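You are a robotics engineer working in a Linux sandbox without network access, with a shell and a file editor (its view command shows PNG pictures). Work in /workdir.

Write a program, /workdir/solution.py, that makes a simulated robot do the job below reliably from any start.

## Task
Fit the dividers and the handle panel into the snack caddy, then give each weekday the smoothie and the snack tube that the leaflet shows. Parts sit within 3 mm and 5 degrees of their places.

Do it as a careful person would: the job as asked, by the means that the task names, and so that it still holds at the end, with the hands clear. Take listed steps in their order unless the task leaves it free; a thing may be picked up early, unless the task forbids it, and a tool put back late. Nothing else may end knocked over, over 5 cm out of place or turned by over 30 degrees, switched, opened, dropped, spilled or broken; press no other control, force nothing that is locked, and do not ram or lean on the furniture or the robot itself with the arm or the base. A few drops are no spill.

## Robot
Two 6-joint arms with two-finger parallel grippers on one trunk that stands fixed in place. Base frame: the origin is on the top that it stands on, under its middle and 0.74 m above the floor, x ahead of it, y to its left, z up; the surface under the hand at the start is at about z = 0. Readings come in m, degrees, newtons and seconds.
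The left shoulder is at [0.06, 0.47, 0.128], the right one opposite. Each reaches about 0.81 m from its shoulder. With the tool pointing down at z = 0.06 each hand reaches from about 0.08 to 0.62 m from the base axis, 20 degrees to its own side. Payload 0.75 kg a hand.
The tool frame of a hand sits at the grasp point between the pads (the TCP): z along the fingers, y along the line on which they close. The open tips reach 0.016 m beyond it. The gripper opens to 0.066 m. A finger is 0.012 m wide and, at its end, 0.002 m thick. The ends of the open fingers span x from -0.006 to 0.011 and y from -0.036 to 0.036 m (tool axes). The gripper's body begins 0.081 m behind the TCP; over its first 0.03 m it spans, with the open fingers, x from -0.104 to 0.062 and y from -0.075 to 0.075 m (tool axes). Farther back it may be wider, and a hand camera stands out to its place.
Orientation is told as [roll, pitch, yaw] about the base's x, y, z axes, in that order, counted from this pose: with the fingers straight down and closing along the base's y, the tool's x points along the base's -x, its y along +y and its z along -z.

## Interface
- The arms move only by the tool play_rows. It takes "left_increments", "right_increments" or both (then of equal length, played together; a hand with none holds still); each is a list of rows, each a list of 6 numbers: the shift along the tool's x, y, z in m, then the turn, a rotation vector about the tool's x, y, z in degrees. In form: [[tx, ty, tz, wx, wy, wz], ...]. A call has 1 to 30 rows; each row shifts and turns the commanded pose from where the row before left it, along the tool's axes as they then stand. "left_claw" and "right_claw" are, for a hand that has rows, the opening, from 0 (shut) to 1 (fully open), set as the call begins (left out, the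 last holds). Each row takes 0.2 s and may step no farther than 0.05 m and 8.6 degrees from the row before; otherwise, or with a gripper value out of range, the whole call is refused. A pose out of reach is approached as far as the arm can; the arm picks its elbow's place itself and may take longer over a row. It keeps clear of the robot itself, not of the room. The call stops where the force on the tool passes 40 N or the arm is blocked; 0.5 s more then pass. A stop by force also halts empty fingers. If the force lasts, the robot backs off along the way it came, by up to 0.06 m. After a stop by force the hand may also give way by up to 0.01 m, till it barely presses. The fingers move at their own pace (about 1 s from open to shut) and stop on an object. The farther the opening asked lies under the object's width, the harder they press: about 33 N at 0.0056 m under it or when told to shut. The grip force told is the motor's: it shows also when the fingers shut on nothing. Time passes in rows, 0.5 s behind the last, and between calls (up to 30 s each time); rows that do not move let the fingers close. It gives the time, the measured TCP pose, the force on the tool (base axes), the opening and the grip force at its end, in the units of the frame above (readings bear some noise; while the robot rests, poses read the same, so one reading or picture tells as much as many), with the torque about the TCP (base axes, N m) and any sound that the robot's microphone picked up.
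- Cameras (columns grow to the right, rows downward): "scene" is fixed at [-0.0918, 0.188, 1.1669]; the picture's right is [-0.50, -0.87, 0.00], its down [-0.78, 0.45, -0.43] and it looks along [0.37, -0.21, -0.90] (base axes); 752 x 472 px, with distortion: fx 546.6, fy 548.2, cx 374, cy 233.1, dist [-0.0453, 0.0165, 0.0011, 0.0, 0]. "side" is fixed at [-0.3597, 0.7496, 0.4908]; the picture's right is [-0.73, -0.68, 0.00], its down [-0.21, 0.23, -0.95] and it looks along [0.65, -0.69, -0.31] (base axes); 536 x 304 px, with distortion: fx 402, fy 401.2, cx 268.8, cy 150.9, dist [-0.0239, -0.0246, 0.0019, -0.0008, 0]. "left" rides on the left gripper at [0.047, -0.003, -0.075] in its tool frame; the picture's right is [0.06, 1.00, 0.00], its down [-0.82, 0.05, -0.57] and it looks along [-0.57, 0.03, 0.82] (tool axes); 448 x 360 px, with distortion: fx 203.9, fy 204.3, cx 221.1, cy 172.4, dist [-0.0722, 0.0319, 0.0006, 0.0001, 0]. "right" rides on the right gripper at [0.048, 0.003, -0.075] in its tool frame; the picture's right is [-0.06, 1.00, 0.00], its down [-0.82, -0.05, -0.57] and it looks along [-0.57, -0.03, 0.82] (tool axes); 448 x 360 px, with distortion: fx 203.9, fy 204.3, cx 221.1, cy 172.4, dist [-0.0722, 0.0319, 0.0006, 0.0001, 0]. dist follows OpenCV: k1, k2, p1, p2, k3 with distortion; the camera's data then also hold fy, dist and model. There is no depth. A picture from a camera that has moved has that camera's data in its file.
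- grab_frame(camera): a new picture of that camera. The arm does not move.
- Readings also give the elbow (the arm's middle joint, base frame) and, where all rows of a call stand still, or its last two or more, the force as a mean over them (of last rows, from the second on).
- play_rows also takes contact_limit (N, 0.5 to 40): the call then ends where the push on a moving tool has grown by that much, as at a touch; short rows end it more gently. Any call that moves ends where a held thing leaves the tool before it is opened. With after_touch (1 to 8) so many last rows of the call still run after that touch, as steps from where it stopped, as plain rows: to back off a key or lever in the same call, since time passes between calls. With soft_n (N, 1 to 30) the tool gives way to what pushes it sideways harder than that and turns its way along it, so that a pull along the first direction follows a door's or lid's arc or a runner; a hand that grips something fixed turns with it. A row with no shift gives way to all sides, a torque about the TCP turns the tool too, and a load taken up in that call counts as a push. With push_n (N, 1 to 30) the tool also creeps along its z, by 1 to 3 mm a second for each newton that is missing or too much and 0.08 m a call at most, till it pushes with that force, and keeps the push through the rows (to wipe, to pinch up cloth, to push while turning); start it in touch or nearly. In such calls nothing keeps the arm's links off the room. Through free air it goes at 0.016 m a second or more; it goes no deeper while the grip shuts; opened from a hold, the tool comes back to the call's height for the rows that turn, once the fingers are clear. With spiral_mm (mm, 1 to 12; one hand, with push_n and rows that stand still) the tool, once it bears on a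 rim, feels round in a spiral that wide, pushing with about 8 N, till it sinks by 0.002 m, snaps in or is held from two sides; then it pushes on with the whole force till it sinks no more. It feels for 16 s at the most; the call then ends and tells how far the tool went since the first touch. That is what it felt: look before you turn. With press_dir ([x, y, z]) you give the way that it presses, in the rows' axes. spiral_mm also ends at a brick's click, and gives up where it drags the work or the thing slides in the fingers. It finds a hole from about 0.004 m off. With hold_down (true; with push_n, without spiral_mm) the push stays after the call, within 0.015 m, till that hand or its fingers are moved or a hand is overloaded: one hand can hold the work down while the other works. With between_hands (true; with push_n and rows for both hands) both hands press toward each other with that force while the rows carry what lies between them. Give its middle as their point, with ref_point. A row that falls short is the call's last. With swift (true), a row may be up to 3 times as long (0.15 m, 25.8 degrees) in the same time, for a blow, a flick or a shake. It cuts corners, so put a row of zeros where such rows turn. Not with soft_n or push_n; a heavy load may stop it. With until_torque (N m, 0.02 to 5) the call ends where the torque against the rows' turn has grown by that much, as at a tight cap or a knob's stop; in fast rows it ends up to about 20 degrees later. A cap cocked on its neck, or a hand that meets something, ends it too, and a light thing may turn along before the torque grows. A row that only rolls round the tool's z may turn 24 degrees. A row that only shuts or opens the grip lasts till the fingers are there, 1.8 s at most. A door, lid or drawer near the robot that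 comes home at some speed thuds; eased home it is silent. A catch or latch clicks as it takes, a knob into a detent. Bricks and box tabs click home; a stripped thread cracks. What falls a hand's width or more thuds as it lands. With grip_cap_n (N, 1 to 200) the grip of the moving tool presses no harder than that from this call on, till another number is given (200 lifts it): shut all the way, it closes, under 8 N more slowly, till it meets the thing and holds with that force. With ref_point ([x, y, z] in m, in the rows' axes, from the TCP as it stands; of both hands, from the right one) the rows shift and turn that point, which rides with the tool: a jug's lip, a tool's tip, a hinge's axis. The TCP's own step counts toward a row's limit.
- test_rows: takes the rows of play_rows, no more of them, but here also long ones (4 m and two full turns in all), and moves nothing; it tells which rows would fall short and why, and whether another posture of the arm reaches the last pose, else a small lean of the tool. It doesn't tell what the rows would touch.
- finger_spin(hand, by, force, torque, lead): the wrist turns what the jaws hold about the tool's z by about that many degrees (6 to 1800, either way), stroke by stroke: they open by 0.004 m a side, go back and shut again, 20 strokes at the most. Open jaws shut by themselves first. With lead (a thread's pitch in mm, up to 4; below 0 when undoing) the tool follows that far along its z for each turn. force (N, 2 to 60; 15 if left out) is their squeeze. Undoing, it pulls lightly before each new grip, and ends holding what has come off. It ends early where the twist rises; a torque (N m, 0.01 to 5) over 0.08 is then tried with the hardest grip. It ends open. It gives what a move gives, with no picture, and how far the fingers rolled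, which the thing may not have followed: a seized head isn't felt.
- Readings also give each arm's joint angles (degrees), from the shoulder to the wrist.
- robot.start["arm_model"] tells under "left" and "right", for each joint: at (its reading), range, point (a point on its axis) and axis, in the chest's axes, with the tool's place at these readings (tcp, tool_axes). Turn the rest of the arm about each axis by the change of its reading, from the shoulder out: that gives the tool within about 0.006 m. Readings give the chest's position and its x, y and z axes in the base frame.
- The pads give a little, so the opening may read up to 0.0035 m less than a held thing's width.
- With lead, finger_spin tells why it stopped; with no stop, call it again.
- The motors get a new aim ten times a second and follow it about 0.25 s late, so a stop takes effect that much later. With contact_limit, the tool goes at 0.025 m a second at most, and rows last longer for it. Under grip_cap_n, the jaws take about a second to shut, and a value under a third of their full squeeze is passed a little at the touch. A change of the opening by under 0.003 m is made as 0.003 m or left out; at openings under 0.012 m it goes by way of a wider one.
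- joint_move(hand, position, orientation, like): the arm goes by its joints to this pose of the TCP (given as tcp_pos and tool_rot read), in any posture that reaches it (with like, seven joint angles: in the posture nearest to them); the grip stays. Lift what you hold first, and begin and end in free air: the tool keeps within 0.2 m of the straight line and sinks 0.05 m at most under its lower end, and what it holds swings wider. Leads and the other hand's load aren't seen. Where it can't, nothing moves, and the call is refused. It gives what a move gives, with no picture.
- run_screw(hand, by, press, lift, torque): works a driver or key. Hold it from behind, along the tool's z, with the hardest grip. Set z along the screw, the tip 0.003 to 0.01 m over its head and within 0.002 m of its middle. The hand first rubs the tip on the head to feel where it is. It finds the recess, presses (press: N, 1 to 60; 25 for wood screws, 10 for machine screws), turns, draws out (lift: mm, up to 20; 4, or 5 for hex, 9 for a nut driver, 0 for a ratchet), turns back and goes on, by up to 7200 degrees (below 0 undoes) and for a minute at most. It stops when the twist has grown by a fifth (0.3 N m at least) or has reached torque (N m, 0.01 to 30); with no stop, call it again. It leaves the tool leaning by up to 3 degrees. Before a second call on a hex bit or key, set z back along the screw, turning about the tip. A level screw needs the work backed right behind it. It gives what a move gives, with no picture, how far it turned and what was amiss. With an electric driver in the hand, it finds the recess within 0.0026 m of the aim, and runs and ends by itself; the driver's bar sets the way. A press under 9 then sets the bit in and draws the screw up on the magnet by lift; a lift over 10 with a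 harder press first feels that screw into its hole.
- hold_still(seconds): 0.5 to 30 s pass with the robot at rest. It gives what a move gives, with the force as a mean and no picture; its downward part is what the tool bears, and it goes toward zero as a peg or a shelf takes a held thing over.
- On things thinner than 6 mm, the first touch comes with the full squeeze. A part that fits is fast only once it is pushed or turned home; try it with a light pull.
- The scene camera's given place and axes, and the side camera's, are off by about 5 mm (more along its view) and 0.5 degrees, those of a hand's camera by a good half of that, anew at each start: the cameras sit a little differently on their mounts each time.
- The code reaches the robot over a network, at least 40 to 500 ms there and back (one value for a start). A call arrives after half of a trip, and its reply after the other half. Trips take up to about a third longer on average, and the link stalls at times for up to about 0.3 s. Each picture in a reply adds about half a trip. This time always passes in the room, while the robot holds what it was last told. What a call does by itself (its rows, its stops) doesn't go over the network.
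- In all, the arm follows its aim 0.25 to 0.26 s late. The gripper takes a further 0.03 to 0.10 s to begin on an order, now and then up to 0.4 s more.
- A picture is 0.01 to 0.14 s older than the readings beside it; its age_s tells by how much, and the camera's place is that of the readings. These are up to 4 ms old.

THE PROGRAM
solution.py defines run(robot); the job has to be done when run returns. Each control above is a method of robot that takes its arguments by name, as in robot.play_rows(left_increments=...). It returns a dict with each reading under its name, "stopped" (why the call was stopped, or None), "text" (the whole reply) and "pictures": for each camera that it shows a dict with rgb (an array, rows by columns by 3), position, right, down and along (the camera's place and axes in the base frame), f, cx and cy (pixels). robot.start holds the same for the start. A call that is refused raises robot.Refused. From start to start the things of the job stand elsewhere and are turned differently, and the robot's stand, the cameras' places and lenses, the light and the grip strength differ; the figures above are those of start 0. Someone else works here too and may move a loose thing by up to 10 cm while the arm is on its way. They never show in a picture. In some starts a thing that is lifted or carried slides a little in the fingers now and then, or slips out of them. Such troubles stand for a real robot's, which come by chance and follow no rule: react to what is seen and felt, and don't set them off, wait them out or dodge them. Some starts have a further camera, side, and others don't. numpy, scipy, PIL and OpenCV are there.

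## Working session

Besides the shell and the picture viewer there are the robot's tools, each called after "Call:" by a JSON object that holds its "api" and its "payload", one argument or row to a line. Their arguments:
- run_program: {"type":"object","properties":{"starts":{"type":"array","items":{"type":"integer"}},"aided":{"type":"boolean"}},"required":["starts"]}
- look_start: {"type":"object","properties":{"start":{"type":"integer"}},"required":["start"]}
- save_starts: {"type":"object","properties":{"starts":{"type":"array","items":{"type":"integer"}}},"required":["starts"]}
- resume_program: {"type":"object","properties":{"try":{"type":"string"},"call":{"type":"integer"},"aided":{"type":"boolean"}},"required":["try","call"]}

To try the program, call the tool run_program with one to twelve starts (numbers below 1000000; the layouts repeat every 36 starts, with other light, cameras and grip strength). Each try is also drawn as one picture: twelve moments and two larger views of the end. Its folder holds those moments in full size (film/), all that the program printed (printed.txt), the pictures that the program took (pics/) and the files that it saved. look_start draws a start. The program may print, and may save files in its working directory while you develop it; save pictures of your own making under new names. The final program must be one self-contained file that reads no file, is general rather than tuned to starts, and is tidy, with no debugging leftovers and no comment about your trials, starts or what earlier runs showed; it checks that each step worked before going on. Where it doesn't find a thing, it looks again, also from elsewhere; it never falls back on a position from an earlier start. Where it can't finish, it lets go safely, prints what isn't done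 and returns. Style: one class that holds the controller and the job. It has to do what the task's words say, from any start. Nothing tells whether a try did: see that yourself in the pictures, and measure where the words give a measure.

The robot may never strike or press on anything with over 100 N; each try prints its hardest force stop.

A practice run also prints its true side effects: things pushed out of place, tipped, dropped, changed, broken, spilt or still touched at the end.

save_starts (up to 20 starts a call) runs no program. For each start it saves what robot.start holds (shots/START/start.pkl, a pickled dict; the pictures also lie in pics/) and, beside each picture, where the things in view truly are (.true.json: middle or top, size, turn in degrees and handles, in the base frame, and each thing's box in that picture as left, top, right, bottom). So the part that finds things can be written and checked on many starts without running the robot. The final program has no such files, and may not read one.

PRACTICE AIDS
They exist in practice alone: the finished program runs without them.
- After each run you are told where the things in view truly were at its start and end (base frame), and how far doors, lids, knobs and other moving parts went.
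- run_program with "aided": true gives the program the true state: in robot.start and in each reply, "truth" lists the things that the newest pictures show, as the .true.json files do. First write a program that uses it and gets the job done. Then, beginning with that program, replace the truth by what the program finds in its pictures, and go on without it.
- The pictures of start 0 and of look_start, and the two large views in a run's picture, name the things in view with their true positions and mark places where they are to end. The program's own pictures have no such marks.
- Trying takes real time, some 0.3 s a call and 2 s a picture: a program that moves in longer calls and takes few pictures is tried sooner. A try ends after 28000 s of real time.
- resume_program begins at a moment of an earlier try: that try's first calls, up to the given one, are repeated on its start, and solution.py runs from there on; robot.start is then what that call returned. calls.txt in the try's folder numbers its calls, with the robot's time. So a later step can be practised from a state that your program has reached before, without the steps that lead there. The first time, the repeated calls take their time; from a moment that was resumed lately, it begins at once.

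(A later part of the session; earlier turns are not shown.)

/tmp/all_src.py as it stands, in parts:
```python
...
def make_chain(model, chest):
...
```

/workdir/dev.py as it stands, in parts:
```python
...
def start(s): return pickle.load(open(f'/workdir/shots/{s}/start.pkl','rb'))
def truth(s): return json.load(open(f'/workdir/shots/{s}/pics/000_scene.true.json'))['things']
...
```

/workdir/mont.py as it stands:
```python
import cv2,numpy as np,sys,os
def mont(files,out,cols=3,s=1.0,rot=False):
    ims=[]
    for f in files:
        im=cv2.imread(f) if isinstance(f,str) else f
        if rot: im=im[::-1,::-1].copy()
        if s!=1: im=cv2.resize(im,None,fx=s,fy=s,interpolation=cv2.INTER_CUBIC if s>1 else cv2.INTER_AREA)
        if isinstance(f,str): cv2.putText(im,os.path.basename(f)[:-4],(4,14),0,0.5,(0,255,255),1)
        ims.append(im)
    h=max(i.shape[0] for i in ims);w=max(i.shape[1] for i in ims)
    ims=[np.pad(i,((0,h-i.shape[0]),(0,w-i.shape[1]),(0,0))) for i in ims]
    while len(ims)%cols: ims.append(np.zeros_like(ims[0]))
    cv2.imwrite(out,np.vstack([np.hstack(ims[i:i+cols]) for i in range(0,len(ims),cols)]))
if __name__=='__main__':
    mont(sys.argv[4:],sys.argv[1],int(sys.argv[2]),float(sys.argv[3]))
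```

```bash
cd /workdir; cat src/60_parts.py; cat exp/dbg.py; cat exp/e2.py; cat mk.sh; cat dev.py
```

```text
    # ------------------------------------------------------------ moving the caddy

    def wall_grips(self):
        """Tool poses, in the caddy's axes, that pinch one of its walls; the better ones first."""
        middle = WIDTH - (WALL + PAD) / 2
        spots = [(x, side * middle, 0) for x in (0, -0.05, 0.05) for side in (-1, 1)]
        spots += [(side * (LENGTH - WIDTH + middle), y, 90) for y in (-0.026, 0.026) for side in (-1, 1)]
        return [tool_pose((x, y, RIM - 0.008), yaw + flip, lean) for lean in (0, 15, 30, 45) for x, y, yaw in spots
                for flip in (0, 180)]

    def shift_caddy(self, goal):
        """Pinches a wall and slides the caddy to the goal (x, y, yaw)."""
        start = self.x[SLOT["caddy"]].copy()
        stations = [flat_pose(*station) for station in np.linspace(start, goal, 7)]
        points = self.obstacles("caddy")
        for grip in self.wall_grips():
            for hand, arm in self.arms.items():
                ways = [reach(arm.chain, station @ grip, 5) for station in stations]
                if all(q is not None for q in ways) and abs(np.diff(ways, axis=0)).max() < 60 \
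                        and reach(arm.chain, raised(stations[0] @ grip, 0.05)) is not None \
                        and gripper_gap(stations[0] @ grip, 0.03, points) > 0.003:
                    return self.drag(hand, grip, goal)
        return False

    def drag(self, hand, grip, goal):
        arm = self.arms[hand]
        self.travel(hand, raised(self.frame("caddy") @ grip, 0.05), 0.03)
        if not self.look_at("caddy", self.snap(hand)):
            return False
        self.settle(hand, raised(self.frame("caddy") @ grip, 0.035), 0.0015)
        self.move(hand, self.frame("caddy") @ grip)
        if self.grip(hand, 0) < 0.004:
            return False
        start, way = self.x[SLOT["caddy"]].copy(), [self.joints(hand)]
        count = int(max(np.linalg.norm((goal - start)[:2]) / 0.008, abs(goal[2] - start[2]) / 3)) + 2
        for station in np.linspace(start, goal, count)[1:]:
            way.append(solve(arm.chain, flat_pose(*station) @ grip, way[-1]))
        self.follow(hand, way[1:], free=False)
        T = self.frame(hand) @ inv(grip)
        self.doubt("caddy", (0.005, 0.005, 4), (*T[:2, 3], goal[2] + wrap(bearing(T[:, 0]) - goal[2])))
        self.grip(hand, 0.03)
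        self.move(hand, raised(self.frame(hand), 0.05))
        return self.look_at("caddy", self.snap(hand))

    # ------------------------------------------------------------ dividers and panel

    def plate_grips(self, part):
        """Tool poses, in the part's axes, that pinch it by its faces."""
        if part.size is PANEL:
            return [tool_pose((0, 0, PANEL.height - 0.008) + TIP * 0.6 * rot("y", -lean)[:, 2], 0, lean) for lean in (0, 10, 20, 30)]
        return [tool_pose((-0.012, 0, DIVIDER.height - 0.02) + TIP * 0.6 * rot("y", -lean)[:, 2], 0, lean) for lean in (10, 20, 30)]

    def seat_plan(self, part, seat, caddy):
        """The best grip, and the seat turned to suit it, with which the left arm reaches a seat; or None."""
        chain, plans = self.arms["left"].chain, []
        for grip in self.plate_grips(part):
            for turned in (seat, seat @ flat_pose(0, 0, 180)):
                ends = [solve(chain, raised(caddy @ turned @ grip, height)) for height in (0, RIM + 0.01)]
                room = min(joint_room(chain, q) for q in ends)
                if room > 4:
                    plans.append((min(room, 25) - 0.5 * tilt(grip @ pose(rotation=DOWN)), grip, turned))
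        return max(plans, key=lambda plan: plan[0])[1:] if plans else None

    def post_observer(self):
        """Puts the right hand's camera where it sees the faces of both the dividers and the panel."""
        chain, (x, y, yaw) = self.arms["right"].chain, self.x[SLOT["caddy"]]
        ahead, points = bearing((x, y) - chain.shoulder[:2]), self.obstacles()
        for azimuth in sorted(yaw + np.add.outer([0, 90, 180, 270], [30, 45, 60]).ravel(), key=lambda a: abs(wrap(a - ahead))):
            T = self.viewpoint("right", (x, y, 0.07), azimuth, 36, 0.33)
            if reach(chain, T) is not None and gripper_gap(T, FULL_OPENING, points) > 0.02:
                return self.travel("right", T, FULL_OPENING)

    def pick_plate(self, part, grip):
        hand, arm = "left", self.arms["left"]
        points = self.obstacles(part)
        options = [part.T @ flat_pose(0, 0, flip) for flip in (0, 180)]
        options = [T for T in options if reach(arm.chain, self.frame(part.on) @ T @ grip) is not None]
        self.attend(part, np.zeros(6), T=max(options, key=lambda T: gripper_gap(self.frame(part.on) @ T @ grip, 0.025, points)))
        self.travel(hand, raised(self.place(part) @ grip, 0.05), 0.025)
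        self.look_at("rack", self.snap(hand))
        self.settle(hand, raised(self.place(part) @ grip, 0.03), 0.002)
        self.look_at("rack", self.snap(hand))
        self.move(hand, self.place(part) @ grip)
        self.settle(hand, self.place(part) @ grip, 0.0012)
        width = self.grip(hand, 0)
        askew = untwist(inv(self.frame(hand) @ inv(grip)) @ self.place(part))
        self.attend(part, (0.002, 0.0002, 0.002, 0.2, 1.5, 0.25), hand, inv(grip) @ twist(askew * [1, 0, 1, 0, 1, 0]))
        self.move(hand, raised(self.frame(hand), 0.03), 0.008, free=False)
        return width

    def over(self, hand, seat, height):
        """The tool pose that puts the held thing that high over its seat in the caddy."""
        return raised(self.frame("caddy") @ seat, height) @ inv(self.place(self.held(hand))) @ self.frame(hand)

    def watch(self, names):
        """Looks at the caddy and at the plate in focus."""
        self.doubt("caddy", (0.001, 0.001, 0.5))
        self.doubt("focus", (0.002, 0.0001, 0.002, 0.1, 3, 0.1))
        for name in names:
            camera = self.snap(name)
            self.look_at("caddy", camera)
            if name == "right":
                self.look_at_focus(camera)

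    def heights(self, part, seat):
        """How high the two lower corners of a plate are over its seat."""
        corners = [(side * part.size.length, 0, 0) for side in (-1, 1)]
        return apply(inv(self.frame("caddy") @ seat) @ self.place(part), corners)[:, 2]

    def seat_plate(self, part, seat):
        hand = "left"
        depth = RIM - FLOOR
        self.travel(hand, self.over(hand, seat, depth + 0.014))
        for attempt in range(6):
            self.watch(HANDS)
            self.settle(hand, self.over(hand, seat, depth + 0.005))
            self.watch(HANDS)
            self.settle(hand, self.over(hand, seat, depth + 0.004))
            self.move(hand, self.over(hand, seat, depth - 0.009), 0.002, free=False)
            self.watch(["right"])
            self.log("heights", self.heights(part, seat) * 1e3)
            if self.heights(part, seat).max() < depth - 0.004:
                break
            self.move(hand, raised(self.frame(hand), 0.014), free=False)
        self.move(hand, self.over(hand, seat, -0.002), 0.004, free=False)
        self.watch(["right"])
        self.log("heights", self.heights(part, seat) * 1e3)
        self.grip(hand, 0.02)
        self.attend(part, np.zeros(6), "caddy", seat)
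        self.move(hand, raised(self.frame(hand), 0.05))

    def assembly_place(self):
        """The nearest place for the caddy at which the left arm reaches all seats."""
        now = self.x[SLOT["caddy"]]
        shifts = np.array([(x, y, yaw) for x in np.arange(-0.15, 0.06, 0.015) for y in np.arange(-0.03, 0.16, 0.015)
                           for yaw in np.arange(-90, 91, 10.0)])
        points = np.vstack([self.room, apply(self.frame("rack"), edge_points(rack_shape()))])
        points = points[points[:, 2] < 0.03]
        for shift in sorted(shifts, key=lambda s: np.linalg.norm(s * [1, 1, 0.0015])):
            if all(self.seat_plan(part, seat, flat_pose(*now + shift)) for part, seat in zip(self.parts[::-1], SEATS[::-1])) \
                    and all((abs(apply(inv(flat_pose(*now + shift * share)), points))[:, :2] - (LENGTH, WIDTH)).max(1).min() > 0.008 * share
                            for share in (1, 0.75, 0.5, 0.25)):
                return now + shift


import pickle, time
np.set_printoptions(precision=2,suppress=True,linewidth=200)
def _overlay(cam,sight,x,s=1.5):
    im=np.clip((cam.rgb[...,::-1]/255.)**0.75*255,0,255).astype(np.uint8)
    im=cv2.resize(im,None,fx=s,fy=s,interpolation=cv2.INTER_CUBIC)
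    sample_edges(sight,x);o,st=colour_steps(cam,sight.pixels,sight.normals,sight.polarity,3)
    for p,m in zip(sight.pixels,(st*np.exp(-0.5*(o/0.9)**2)).max(1)):
        cv2.circle(im,tuple((((p+0.5)*s-0.5)*8).astype(int)),6,(0,255,0) if m>0.4 else (0,0,255),-1,cv2.LINE_AA,3)
    return im
class Dbg(CaddyJob):
    n=0;verbose=True;truth=None
    def log(self,*a): print('%5.0f'%self.reading['time_s'],*a,flush=True,file=open('log.txt','a'))
    def snap(self,name):
        r=self.robot.grab_frame(camera=name);self.truth=r.get('truth')
        class R:
            def grab_frame(s,camera): return r
        robot,self.robot=self.robot,R()
        c=super().snap(name);self.robot=robot
        self.n+=1;c.n=self.n
        pickle.dump(dict(pic=r['pictures'][name],name=name,truth=self.truth,state={k:v for k,v in self.__dict__.items() if k not in('robot','reading')},reading={k:v for k,v in self.reading.items() if k not in('pictures',)}),open('s%03d.pkl'%self.n,'wb'))
        return c
    def observe(self,camera,shape,where,cover=None,*a,**k):
        before=inv(self.frame(camera.name))@where(self.x)
        fit=super().observe(camera,shape,where,cover,*a,**k)
        after=inv(self.frame(camera.name))@where(self.x)
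        d=untwist(inv(before)@after)
        self.log('  obs',camera.n,camera.name,'score %.2f sup %d'%(fit.score,fit.support) if fit else 'FAILED',(d[:3]*1e3).round(1),d[3:].round(1))
        cv2.imwrite('o%03d_%d.jpg'%(camera.n,len(shape.edges)),_overlay(camera,make_sight(camera,shape,lambda v:after,cover),np.zeros(1)))
        return fit
    def follow(self,hand,way,*a,**k):
        T=forward(self.arms[hand].chain,way[-1]);e=self.joints(hand)-self.arms[hand].q
        A=self.arms[hand];q0=A.q.copy();lead=A.lead.copy()
        ok=super().follow(hand,way,*a,**k)
        pickle.dump(dict(h=hand,q0=q0,q=A.q,goal=way[-1]-e,c=solve(A.chain,A.command,A.q),sense=getattr(A,'sense',0),lead=lead,free=k.get('free',True),held=bool(self.held(hand)),chain=A.chain,n=len(way)),open('moves.pkl','ab'))
        N=forward(self.arms[hand].chain,self.arms[hand].q+e)
        if self.verbose or not ok: self.log('  go',hand,len(way),(T[:3,3]*1e3).round(0),'miss',((N[:3,3]-T[:3,3])*1e3).round(1),untwist(inv(T)@N)[3:].round(1),'F',self.reading[hand+'_wrist_force'],'' if ok else self.reading['stopped'])
        return ok
    def grip(self,hand,*a,**k):
        w=super().grip(hand,*a,**k);self.log('  grip',a,k,'->',w,self.reading[hand+'_grip_force']);return w

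def run(robot):
    j=Dbg(robot)
    for h in HANDS:
        j.anchor(h);j.park(h);j.calibrate(h)
    cam=j.snap('scene')
    j.doubt('caddy',(0,0,0),(2,2,0));j.doubt('rack',(0,0,0),(2,2,0))
    j.find('rack',cam);j.find('caddy',cam)
    j.log('caddy',j.x[SLOT['caddy']],'rack',j.x[SLOT['rack']])
    for k in range(3):
        goal=j.assembly_place();j.log('goal',goal-j.x[SLOT['caddy']])
        if np.linalg.norm((goal-j.x[SLOT['caddy']])*[1,1,0.0015])<0.004: break
        goal=goal+np.r_[0.012*(j.arms['left'].chain.shoulder[:2]-goal[:2])/0.5,0]
        j.log('shift',bool(j.shift_caddy(goal)),j.x[SLOT['caddy']]-goal)
    tr=[t for t in j.robot.grab_frame(camera='scene')['truth'] if t['name'].split()[-1] in('tube','smoothie')]
    ch=j.arms['right'].chain
    j.grip('right',0.066)
    for k,t in enumerate(tr):
        c=np.array(t['centre']);az=bearing(c[:2]-ch.shoulder[:2])
        for T in [j.viewpoint('right',c+[0,0,0.02],az+d,el,0.2) for el in ((50,65,80) if k%2 else (75,)) for d in(0,30,-30)]:
            if reach(ch,T) is not None and np.hypot(*(T[:2,3]-ch.shoulder[:2]))>0.19 and T[1,3]>-0.52 and T[2,3]>0.14 and T[0,3]<0.42:
                j.travel('right',T);j.snap('right');break
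    j.post_observer()
    for part,seat in zip(j.parts,SEATS):
        grip,turned=j.seat_plan(part,seat,j.frame('caddy'))
        j.log('PICK',j.pick_plate(part,grip))
        j.log('SEAT');j.seat_plate(part,turned)
    j.park('left')
    j.log('offsets',j.x[SLOT['left']],j.arms['left'].lead.T)
#!/bin/bash
# ./mk.sh [exp file]  builds solution.py from src/*.py (+ an experiment that overrides run)
cd /workdir; cat src/[0-9]*.py $1 > solution.py; python3 -m py_compile solution.py && wc -l solution.py
import os;os.environ["OMP_NUM_THREADS"]="1";os.environ["OPENBLAS_NUM_THREADS"]="1"
import glob
open('/tmp/all_src.py','w').write(''.join(open(f).read() for f in sorted(glob.glob('/workdir/src/[0-8]*.py'))))
exec(compile(open('/tmp/all_src.py').read(),'/tmp/all_src.py','exec'))
import pickle,json,time,sys
from mont import mont
cv2.setNumThreads(1)
np.set_printoptions(precision=3,suppress=True,linewidth=200)
def canvas(cam,s=1.0,gamma=0.8):
    im=np.clip((cam.rgb[...,::-1]/255.)**gamma*255,0,255).astype(np.uint8)
    return cv2.resize(im,None,fx=s,fy=s,interpolation=cv2.INTER_CUBIC)
def show(sights,x,s=1.0,im=None):
    cam=sights[0].camera
    if im is None: im=canvas(cam,s)
    for si in sights:
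        if si.camera is not cam: continue
        sample_edges(si,x);o,st=colour_steps(cam,si.pixels,si.normals,si.polarity,3)
        for p,m in zip(si.pixels,(st*np.exp(-0.5*(o/0.9)**2)).max(1)):
            cv2.circle(im,tuple((((p+0.5)*s-0.5)*8).astype(int)),6 if s<2 else 8,(0,255,0) if m>0.4 else (0,0,255),-1,cv2.LINE_AA,3)
    return im
def readpose(r,h): return pose(r[h+'_tcp_pos'],Rotation.from_euler('xyz',r[h+'_tool_rot'],degrees=True).as_matrix()@DOWN)
def start(s): return pickle.load(open(f'/workdir/shots/{s}/start.pkl','rb'))
def truth(s): return json.load(open(f'/workdir/shots/{s}/pics/000_scene.true.json'))['things']
class _U(pickle.Unpickler):
    def find_class(s,m,n): return globals()[n] if m in('__main__','<run_path>') else super().find_class(m,n)
def snapshot(run,n):
    d=_U(open(f'/workdir/runs/{run}/s{n:03d}.pkl','rb')).load()
    j=CaddyJob.__new__(CaddyJob);j.__dict__.update(d['state']);j.reading=d['reading']
    cam=make_camera(d['pic']);cam.name=d['name']+' camera';cam.T=j.frame(cam.name);cam.n=n
    return j,cam,d['truth']
def stream(f):
    F=open(f,'rb')
    while 1:
        try: yield pickle.load(F)
        except EOFError: return
```

```bash
cd /workdir; cat t24.py; cat t25.py; ls runs; python3 -c "
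import json
for t in json.load(open('shots/0/pics/000_scene.true.json'))['things']: print(t)
"
```

```text
from dev import *
NAMES=['strawberry smoothie','mango smoothie','blueberry smoothie','strawberry smoothie','mango smoothie','raisin tube','pistachio tube','apricot tube','cashew tube','almond tube']
def job(s):
    class R: start=start(s)
    j=CaddyJob(R);c=make_camera(R.start['pictures']['scene']);c.name='scene camera';j.offers={}
    ok=[j.find(n,c) for n in FIXTURES]
    j.white['scene camera']=table_colour(c,j.cover(c))-np.float32(WOOD[0])
    for n in NAMES:
        size=SMOOTHIE if 'smoo' in n else TUBE
        j.items.append(Record(name=n,size=size,shape=round_shape(size),on=None,T=np.eye(4)))
    return j,c,ok
if __name__=='__main__':
  for s in map(int,sys.argv[1:]):
    t0=time.time();j,c,ok=job(s);t1=time.time();j.survey(c);j.survey(c);t2=time.time();tr=truth(s)
    cad=[t for t in tr if 'caddy' in t['name']][0];e=j.x[SLOT['caddy']]-(*cad['centre'][:2],cad['yaw'])
    print(s,'' if all(ok) else ok,'%.0f %.0fs'%(t1-t0,t2-t1),'tab',j.x[SLOT['table']][:2],'brd',j.x[SLOT['board']],'cad',(e[:2]*1e3).round(0),wrap(e[2],180).round(1),end=' | ')
    for it in j.items:
        if not it.on: print('[%s MISSING]'%it.name[:5],end=' ');continue
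        m=apply(it.T,(0,0,it.size.height/2));t=min([t for t in tr if t['name']==it.name],key=lambda t:np.linalg.norm(m-t['centre']),default=None)
        if t is None: print('[%s ?]'%it.name[:5],end=' ');continue
        d=np.linalg.norm(m-t['centre'])*1e3
        print('%.0f'%d if d<16 and abs(t['tilt']-tilt(it.T))<10 else '[%s %.0f tilt %d/%d]'%(it.name[:5],d,tilt(it.T),t['tilt']),end=' ')
    print(flush=True)
    del j.robot;j.reading={k:v for k,v in j.reading.items() if k!='pictures'};pickle.dump(j.__dict__,open(f'/tmp/job{s}.pkl','wb'))
from dev import *
import dev
T=[];F=[]
for s in range(36):
    d=dev._U(open(f'/tmp/job{s}.pkl','rb')).load();tr=truth(s)
    for k,of in d['offers'].items():
        H=0.05 if 'smoo' in k else 0.041
        for rank,(w,P,match,share,fit) in enumerate(of):
            m=apply(P,(0,0,H));ts=[(np.linalg.norm(m-t['centre']),t) for t in tr if t['name']==k]
            dd,t=min(ts,key=lambda a:a[0]) if ts else (9,None)
            row=(k[:5],s,rank,round(float(match)),round(float(share),2),round(fit.score,2),round(fit.support),round(dd*1e3),int(tilt(P)))
            (T if dd<0.016 and abs(t['tilt']-tilt(P))<10 else F).append(row)
print('true, weakest');[print(r) for r in sorted(T,key=lambda r:min(r[4],.7)+r[5])[:22]]
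print('false far, strongest');[print(r) for r in sorted([r for r in F if r[7]>70],key=lambda r:-min(r[4],.7)-r[5])[:22]]
print('almond true',[r[1:6] for r in T if r[0]=='almon'])
003_start0
004_start0
005_start1
005_start13
005_start2
006_start1
007_start1
007_start2
007_start3
008_start1
008_start2
009_start0
010_start2
010_start3
010_start5
010_start7
011_start10
011_start13
011_start2
011_start7
012_start7
013_start7
{'name': 'snack caddy', 'centre': [0.218, -0.07, 0.028], 'size': [0.264, 0.116, 0.056], 'yaw': 13.0, 'tilt': 0, 'foot_top_z': [0.0, 0.056], 'box': [341, 231, 465, 358]}
{'name': 'divider', 'centre': [0.293, 0.342, 0.034], 'size': [0.103, 0.004, 0.049], 'yaw': 0.0, 'tilt': 0, 'foot_top_z': [0.009, 0.058], 'box': [198, 332, 225, 381]}
{'name': 'divider', 'centre': [0.293, 0.282, 0.034], 'size': [0.103, 0.004, 0.049], 'yaw': 0.0, 'tilt': 0, 'foot_top_z': [0.009, 0.058], 'box': [225, 318, 252, 366]}
{'name': 'divider', 'centre': [0.293, 0.222, 0.034], 'size': [0.103, 0.004, 0.049], 'yaw': 0.0, 'tilt': 0, 'foot_top_z': [0.009, 0.058], 'box': [251, 304, 277, 352]}
{'name': 'divider', 'centre': [0.293, 0.162, 0.034], 'size': [0.103, 0.004, 0.049], 'yaw': 0.0, 'tilt': 0, 'foot_top_z': [0.009, 0.058], 'box': [277, 290, 303, 338]}
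{'name': 'handle panel', 'centre': [0.408, 0.252, 0.072], 'size': [0.25, 0.006, 0.125], 'yaw': -90.0, 'tilt': 0, 'foot_top_z': [0.009, 0.134], 'box': [172, 258, 283, 321]}
{'name': 'strawberry smoothie', 'centre': [0.408, -0.315, 0.059], 'size': [0.039, 0.039, 0.1], 'yaw': -105.0, 'tilt': 0, 'foot_top_z': [0.009, 0.109], 'box': [439, 156, 459, 190]}
{'name': 'mango smoothie', 'centre': [0.417, -0.169, 0.05], 'size': [0.039, 0.039, 0.1], 'yaw': 98.0, 'tilt': 0, 'foot_top_z': [0.0, 0.1], 'box': [385, 182, 403, 216]}
{'name': 'blueberry smoothie', 'centre': [0.331, -0.337, 0.059], 'size': [0.039, 0.039, 0.1], 'yaw': -11.0, 'tilt': 0, 'foot_top_z': [0.009, 0.109], 'box': [463, 177, 486, 211]}
{'name': 'strawberry smoothie', 'centre': [0.478, -0.554, 0.02], 'size': [0.039, 0.039, 0.1], 'yaw': 3.0, 'tilt': 90, 'foot_top_z': [-0.003, 0.042], 'box': [490, 113, 521, 129]}
{'name': 'mango smoothie', 'centre': [0.408, -0.381, 0.059], 'size': [0.039, 0.039, 0.1], 'yaw': -69.0, 'tilt': 0, 'foot_top_z': [0.009, 0.109], 'box': [461, 144, 482, 178]}
{'name': 'raisin tube', 'centre': [0.171, -0.257, 0.018], 'size': [0.037, 0.037, 0.082], 'yaw': -91.0, 'tilt': 90, 'foot_top_z': [-0.003, 0.04], 'box': [466, 252, 501, 291]}
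{'name': 'pistachio tube', 'centre': [0.272, -0.426, 0.05], 'size': [0.037, 0.037, 0.082], 'yaw': -71.0, 'tilt': 0, 'foot_top_z': [0.009, 0.091], 'box': [509, 183, 533, 213]}
{'name': 'apricot tube', 'centre': [0.071, -0.334, 0.041], 'size': [0.037, 0.037, 0.082], 'yaw': 2.0, 'tilt': 0, 'foot_top_z': [0.0, 0.082], 'box': [527, 275, 554, 303]}
{'name': 'cashew tube', 'centre': [0.342, -0.241, 0.05], 'size': [0.037, 0.037, 0.082], 'yaw': 7.0, 'tilt': 0, 'foot_top_z': [0.009, 0.091], 'box': [428, 194, 448, 225]}
{'name': 'almond tube', 'centre': [0.432, -0.23, 0.05], 'size': [0.037, 0.037, 0.082], 'yaw': -101.0, 'tilt': 0, 'foot_top_z': [0.009, 0.091], 'box': [404, 167, 422, 197]}
```

View /workdir/start0/pics/000_scene.png

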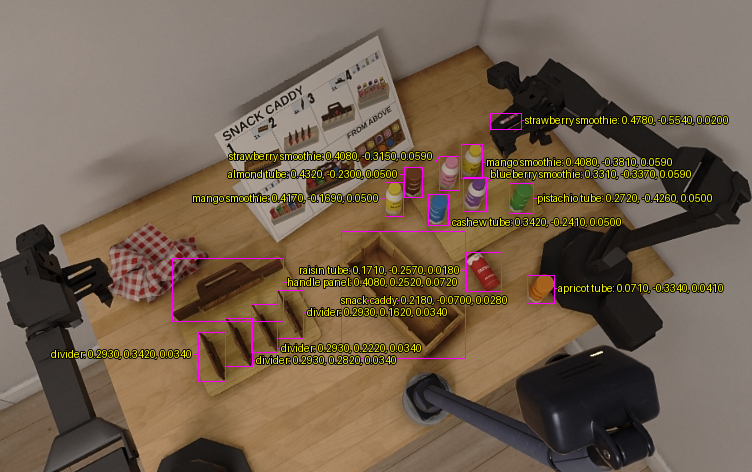

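```bash
cd /workdir; cat > t26.py <<'E'
from dev import *
from collections import Counter
C=Counter()
for s in range(36):
    tr=truth(s);C.update(t['name'] for t in tr)
    cad=[t for t in tr if 'caddy' in t['name']][0]
    print(s,np.round(cad['centre'][:2],2),int(cad['yaw']),'|',' '.join('%s(%.2f,%.2f,%d)'%(t['name'][:3],*t['centre'][:2],t['yaw']) for t in tr if t['tilt']>45))
print(C)
r=start(0);ch=make_chain(r['arm_model']['right'],np.array(r['chest position']));print(ch)
E
python3 t26.py; ls runs/011_start13 | grep -v '^[os][0-9]'; cat runs/011_start13/printed.txt | head
```

```text
0 [ 0.22 -0.07] 13 | str(0.48,-0.55,3) rai(0.17,-0.26,-91)
1 [0.27 0.02] 170 | str(0.52,-0.39,93)
2 [ 0.31 -0.03] -18 | 
3 [ 0.22 -0.08] -160 | blu(0.51,-0.32,-91)
4 [ 0.24 -0.  ] -23 | str(0.32,-0.56,176)
5 [ 0.27 -0.04] 118 | str(0.44,-0.56,3)
6 [ 0.25 -0.  ] -178 | str(0.33,-0.55,-2)
7 [ 0.3  -0.06] -18 | blu(0.47,-0.15,175)
8 [ 0.31 -0.01] 10 | str(0.34,-0.55,-179)
9 [ 0.22 -0.06] 50 | str(0.20,-0.56,178)
10 [ 0.27 -0.04] 6 | blu(0.37,-0.14,-178) str(0.43,-0.56,3) man(0.51,-0.31,89)
11 [ 0.23 -0.06] 8 | 
12 [ 0.24 -0.04] -136 | str(0.40,-0.56,3)
13 [ 0.24 -0.06] 63 | alm(0.17,-0.24,-87)
14 [ 0.26 -0.04] -36 | str(0.43,-0.55,2)
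15 [ 0.24 -0.03] -37 | 
16 [ 0.3  -0.03] 145 | 
17 [ 0.22 -0.  ] 168 | 
18 [0.23 0.02] 169 | str(0.34,-0.55,0) apr(0.18,-0.29,74)
19 [ 0.28 -0.04] -79 | blu(0.51,-0.29,-92)
20 [ 0.3  -0.06] 160 | str(0.52,-0.45,94)
21 [ 0.35 -0.05] -58 | 
22 [ 0.23 -0.04] -124 | str(0.44,-0.55,2) man(0.51,-0.29,-87) rai(0.15,-0.31,92) apr(0.16,-0.36,-104)
23 [ 0.3  -0.06] 7 | str(0.52,-0.31,91)
24 [ 0.28 -0.04] 67 | pis(0.45,-0.15,-11)
25 [ 0.24 -0.04] -176 | str(0.31,-0.56,1)
26 [ 0.29 -0.02] -156 | man(0.51,-0.39,-91)
27 [ 0.29 -0.08] 179 | str(0.36,-0.56,-4) man(0.52,-0.42,89)
28 [ 0.25 -0.07] -29 | 
29 [0.24 0.01] 172 | str(0.35,-0.56,-4)
30 [ 0.24 -0.08] -179 | str(0.25,-0.55,176)
31 [ 0.23 -0.01] 22 | 
32 [ 0.27 -0.05] 79 | str(0.23,-0.55,-3) man(0.51,-0.38,89)
33 [ 0.28 -0.05] -105 | str(0.33,-0.56,175)
34 [ 0.33 -0.04] -99 | str(0.41,-0.55,-1)
35 [ 0.28 -0.04] -24 | str(0.34,-0.55,175)
Counter({'divider': 144, 'strawberry smoothie': 72, 'mango smoothie': 72, 'snack caddy': 36, 'handle panel': 36, 'blueberry smoothie': 36, 'raisin tube': 36, 'pistachio tube': 36, 'apricot tube': 36, 'cashew tube': 36, 'almond tube': 36})
namespace(shoulder=array([ 0.06 , -0.47 ,  0.128]), signs=array([1., 1., 1., 1., 1., 1.]), limits=array([[-175.,  175.],
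       [-104.,   70.],
       [   2.,  178.],
       [-175.,  175.],
       [-105.,  126.],
       [-175.,  175.]]), upper=np.float64(0.30584291719770135), fore=np.float64(0.2999798993266049), hand=np.float64(0.19973367267438907), bend=np.float64(11.226783115240421))
calls.txt
film
film.png
log.txt
moves.pkl
pics
printed.txt
solution.py
```

```bash
cd /workdir; grep -n -E "heights|PICK|SEAT|FAILED|goal|shift" runs/011_start13/log.txt | head -50; echo; awk '/SEAT/{n++} n==5' runs/011_start13/log.txt | cut -c1-150 | head -40; ls /tmp/job*.pkl | wc -l
```

```text
8:    7 goal [-0.  0.  0.]
37:   56 PICK 0.003
38:   56 SEAT
53:   72 heights [36.47 46.67]
66:   79 heights [38.04 46.93]
81:   89 heights [43.38 46.59]
95:   97 heights [45.11 46.61]
108:  104 heights [34.44 46.02]
125:  114 heights [32.83 46.68]
130:  118 heights [18.79 45.46]
142:  137 PICK 0.003
143:  137 SEAT
157:  152 heights [37.7  48.03]
174:  164 heights [41.36 48.29]
190:  174 heights [31.85 47.91]
207:  185 heights [41.33 48.15]
224:  197 heights [42.8  47.58]
241:  207 heights [41.76 47.69]
245:  211   obs 77 right camera FAILED [0. 0. 0.] [0. 0. 0.]
246:  211 heights [15.9  18.39]
260:  233 PICK 0.003
261:  233 SEAT
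274:  248 heights [44.98 47.65]
277:  249   obs 86 right camera FAILED [0. 0. 0.] [0. 0. 0.]
282:  252   obs 88 right camera FAILED [0. 0. 0.] [0. 0. 0.]
287:  255 heights [45.09 48.29]
290:  256   obs 91 right camera FAILED [0. 0. 0.] [0. 0. 0.]
296:  260   obs 93 right camera FAILED [0. 0. 0.] [0. 0. 0.]
301:  265   obs 94 right camera FAILED [0. 0. 0.] [0. 0. 0.]
303:  265 heights [39.43 45.82]
318:  275 heights [33.76 53.19]
332:  284 heights [35.95 37.62]
336:  287 heights [ 8.95 23.51]
346:  304 PICK 0.003
347:  304 SEAT
355:  317   obs 110 left camera FAILED [0. 0. 0.] [0. 0. 0.]
364:  323 heights [49.26 40.26]
381:  335 heights [41.34 39.03]
384:  338   obs 118 right camera FAILED [0. 0. 0.] [0. 0. 0.]
385:  338 heights [-0.75 -0.32]
396:  357 PICK 0.0051
397:  357 SEAT
414:  380 heights [70.56 41.41]
431:  392 heights [76.67 40.69]
448:  405 heights [70.99 47.84]
465:  417 heights [67.57 45.97]
473:  422   obs 143 left camera FAILED [0. 0. 0.] [0. 0. 0.]
482:  429 heights [55.61 57.27]
484:  430   obs 146 left camera FAILED [0. 0. 0.] [0. 0. 0.]
490:  434   obs 148 left camera FAILED [0. 0. 0.] [0. 0. 0.]

  357 SEAT
  369   go left 33 [246. -52. 195.] miss [ 0.7  1.6 -0. ] [-0.2  0.4  0.3] F [5.3, -8.9, -0.3] 
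  369   obs 121 left camera score 0.48 sup 155 [ 4.9 -3.8 -4.5] [-0.2 -0.8  0.8]
  369   obs 122 right camera score 0.49 sup 151 [0.1 0.7 0.1] [-0.  -0.  -0.2]
  369   obs 122 right camera score 0.68 sup 129 [-5.3 -0.  -2. ] [-0.3  0.2  0.2]
  371   go left 1 [243. -56. 188.] miss [-2.3 -0.8  6.6] [-0.5 -0.6  0.5] F [-0.7, 1.3, 4.2] 
  372   go left 1 [243. -56. 188.] miss [-2.9 -1.6  5.2] [-0.1 -0.6  0.3] F [-3.9, 5.9, 2.9] 
  373   go left 1 [243. -56. 188.] miss [-2.9 -1.7  4.2] [ 0.  -0.6  0.2] F [-3.5, 1.8, 6.8] 
  373   obs 123 left camera score 0.48 sup 148 [-5.1 -2.  -0.4] [-0.1  0.7  0. ]
  373   obs 124 right camera score 0.50 sup 147 [ 0.7  0.1 -0.1] [-0.  -0.   0.1]
  373   obs 124 right camera score 0.65 sup 130 [-6.6  0.5  0.2] [0.  4.2 0.3]
  375   go left 2 [244. -53. 187.] miss [-1.7 -0.3  4.1] [-0.2 -0.2 -0.1] F [3.4, -6.6, 4.1] 
  376   go left 1 [244. -53. 187.] miss [-1.7 -1.9  1.8] [ 0.2 -0.5 -0.1] F [-4.3, 4.3, 6.0] 
  377   go left 1 [244. -53. 187.] miss [-0.8 -0.2  1.7] [0.1 0.1 0.2] F [-0.7, -3.8, 1.7] 
  380   go left 8 [244. -53. 174.] miss [-4.2 -5.9  9.9] [-0.1 -1.3  0.5] F [-2.5, -2.7, 11.3] 
  380   obs 125 right camera score 0.54 sup 155 [ 0.3  0.1 -0.1] [-0. -0.  0.]
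  380   obs 125 right camera score 0.66 sup 126 [-14.5  -0.8   6.4] [-0.4  8.   1.2]
  380 heights [70.56 41.41]
  381   go left 1 [242. -56. 197.] miss [ 1.4  0.8 -2.5] [0.  0.5 0.3] F [-2.5, 2.3, -3.7] 
  381   obs 126 left camera score 0.53 sup 169 [ 2.8 -1.5  3.3] [-0.2  0.1  1.1]
  381   obs 127 right camera score 0.49 sup 152 [-1.6  0.3 -0.1] [-0.  -0.  -0.6]
  381   obs 127 right camera score 0.65 sup 126 [-0.2 -0.7  0.5] [-0.3 -0.7 -0. ]
  383   go left 2 [245. -51. 178.] miss [-0.9 -1.2  9.3] [-0.6 -0.7  0.6] F [2.1, -6.8, 6.3] 
  384   go left 1 [245. -51. 178.] miss [-1.6 -2.7  8.4] [-0.5 -1.1  0.4] F [-3.4, -1.0, 12.7] 
  385   go left 1 [245. -51. 178.] miss [-2.2 -2.5  3.9] [ 0.1 -0.8 -0.2] F [-3.4, 0.1, 11.3] 
  385   obs 128 left camera score 0.58 sup 166 [-1.6 -1.1  2. ] [-0.1  0.3  0.1]
  385   obs 129 right camera score 0.50 sup 147 [-0.3 -0.1 -0. ] [-0.  -0.  -0.1]
  385   obs 129 right camera score 0.65 sup 119 [-11.8   0.4   3.2] [0.  6.3 0.8]
  387   go left 2 [246. -50. 174.] miss [-5.1 -2.2  1.3] [0.5 0.2 0.4] F [0.3, -5.6, 5.2] 
  388   go left 1 [246. -50. 174.] miss [-5.2 -2.6  2.1] [ 0.5 -0.1  0.6] F [0.0, -7.3, 6.7] 
  390   go left 1 [246. -50. 174.] miss [-4.7 -2.3  2.1] [ 0.3 -0.2  0.6] F [-0.2, -6.2, 6.7] 
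  392   go left 8 [246. -50. 161.] miss [-6.  -5.9  8.9] [ 0.1 -1.9  0.6] F [-3.5, -4.7, 16.4] 
  392   obs 130 right camera score 0.51 sup 138 [-0.2  0.1 -0. ] [-0.  -0.  -0.2]
  392   obs 130 right camera score 0.62 sup 115 [-13.4   4.    9.9] [-0.1 10.2  2. ]
  392 heights [76.67 40.69]
  393   go left 1 [245. -56. 184.] miss [  0.5   2.4 -13.1] [ 0.5  1.4 -0.3] F [-1.7, 0.1, -2.5] 
  393   obs 131 left camera score 0.48 sup 137 [-6.4 -1.6 -3. ] [0.5 0.3 1.8]
  393   obs 132 right camera score 0.52 sup 163 [ 3.   0.8 -0. ] [-0.  -0.  -0.7]
  393   obs 132 right camera score 0.65 sup 121 [-1.1  0.3 -3.1] [ 0.1 -1.6  0.5]
  396   go left 3 [249. -47. 172.] miss [-5.3 -2.2  1. ] [ 0.3 -0.7 -0.1] F [-3.1, -2.9, 11.9] 
36
```

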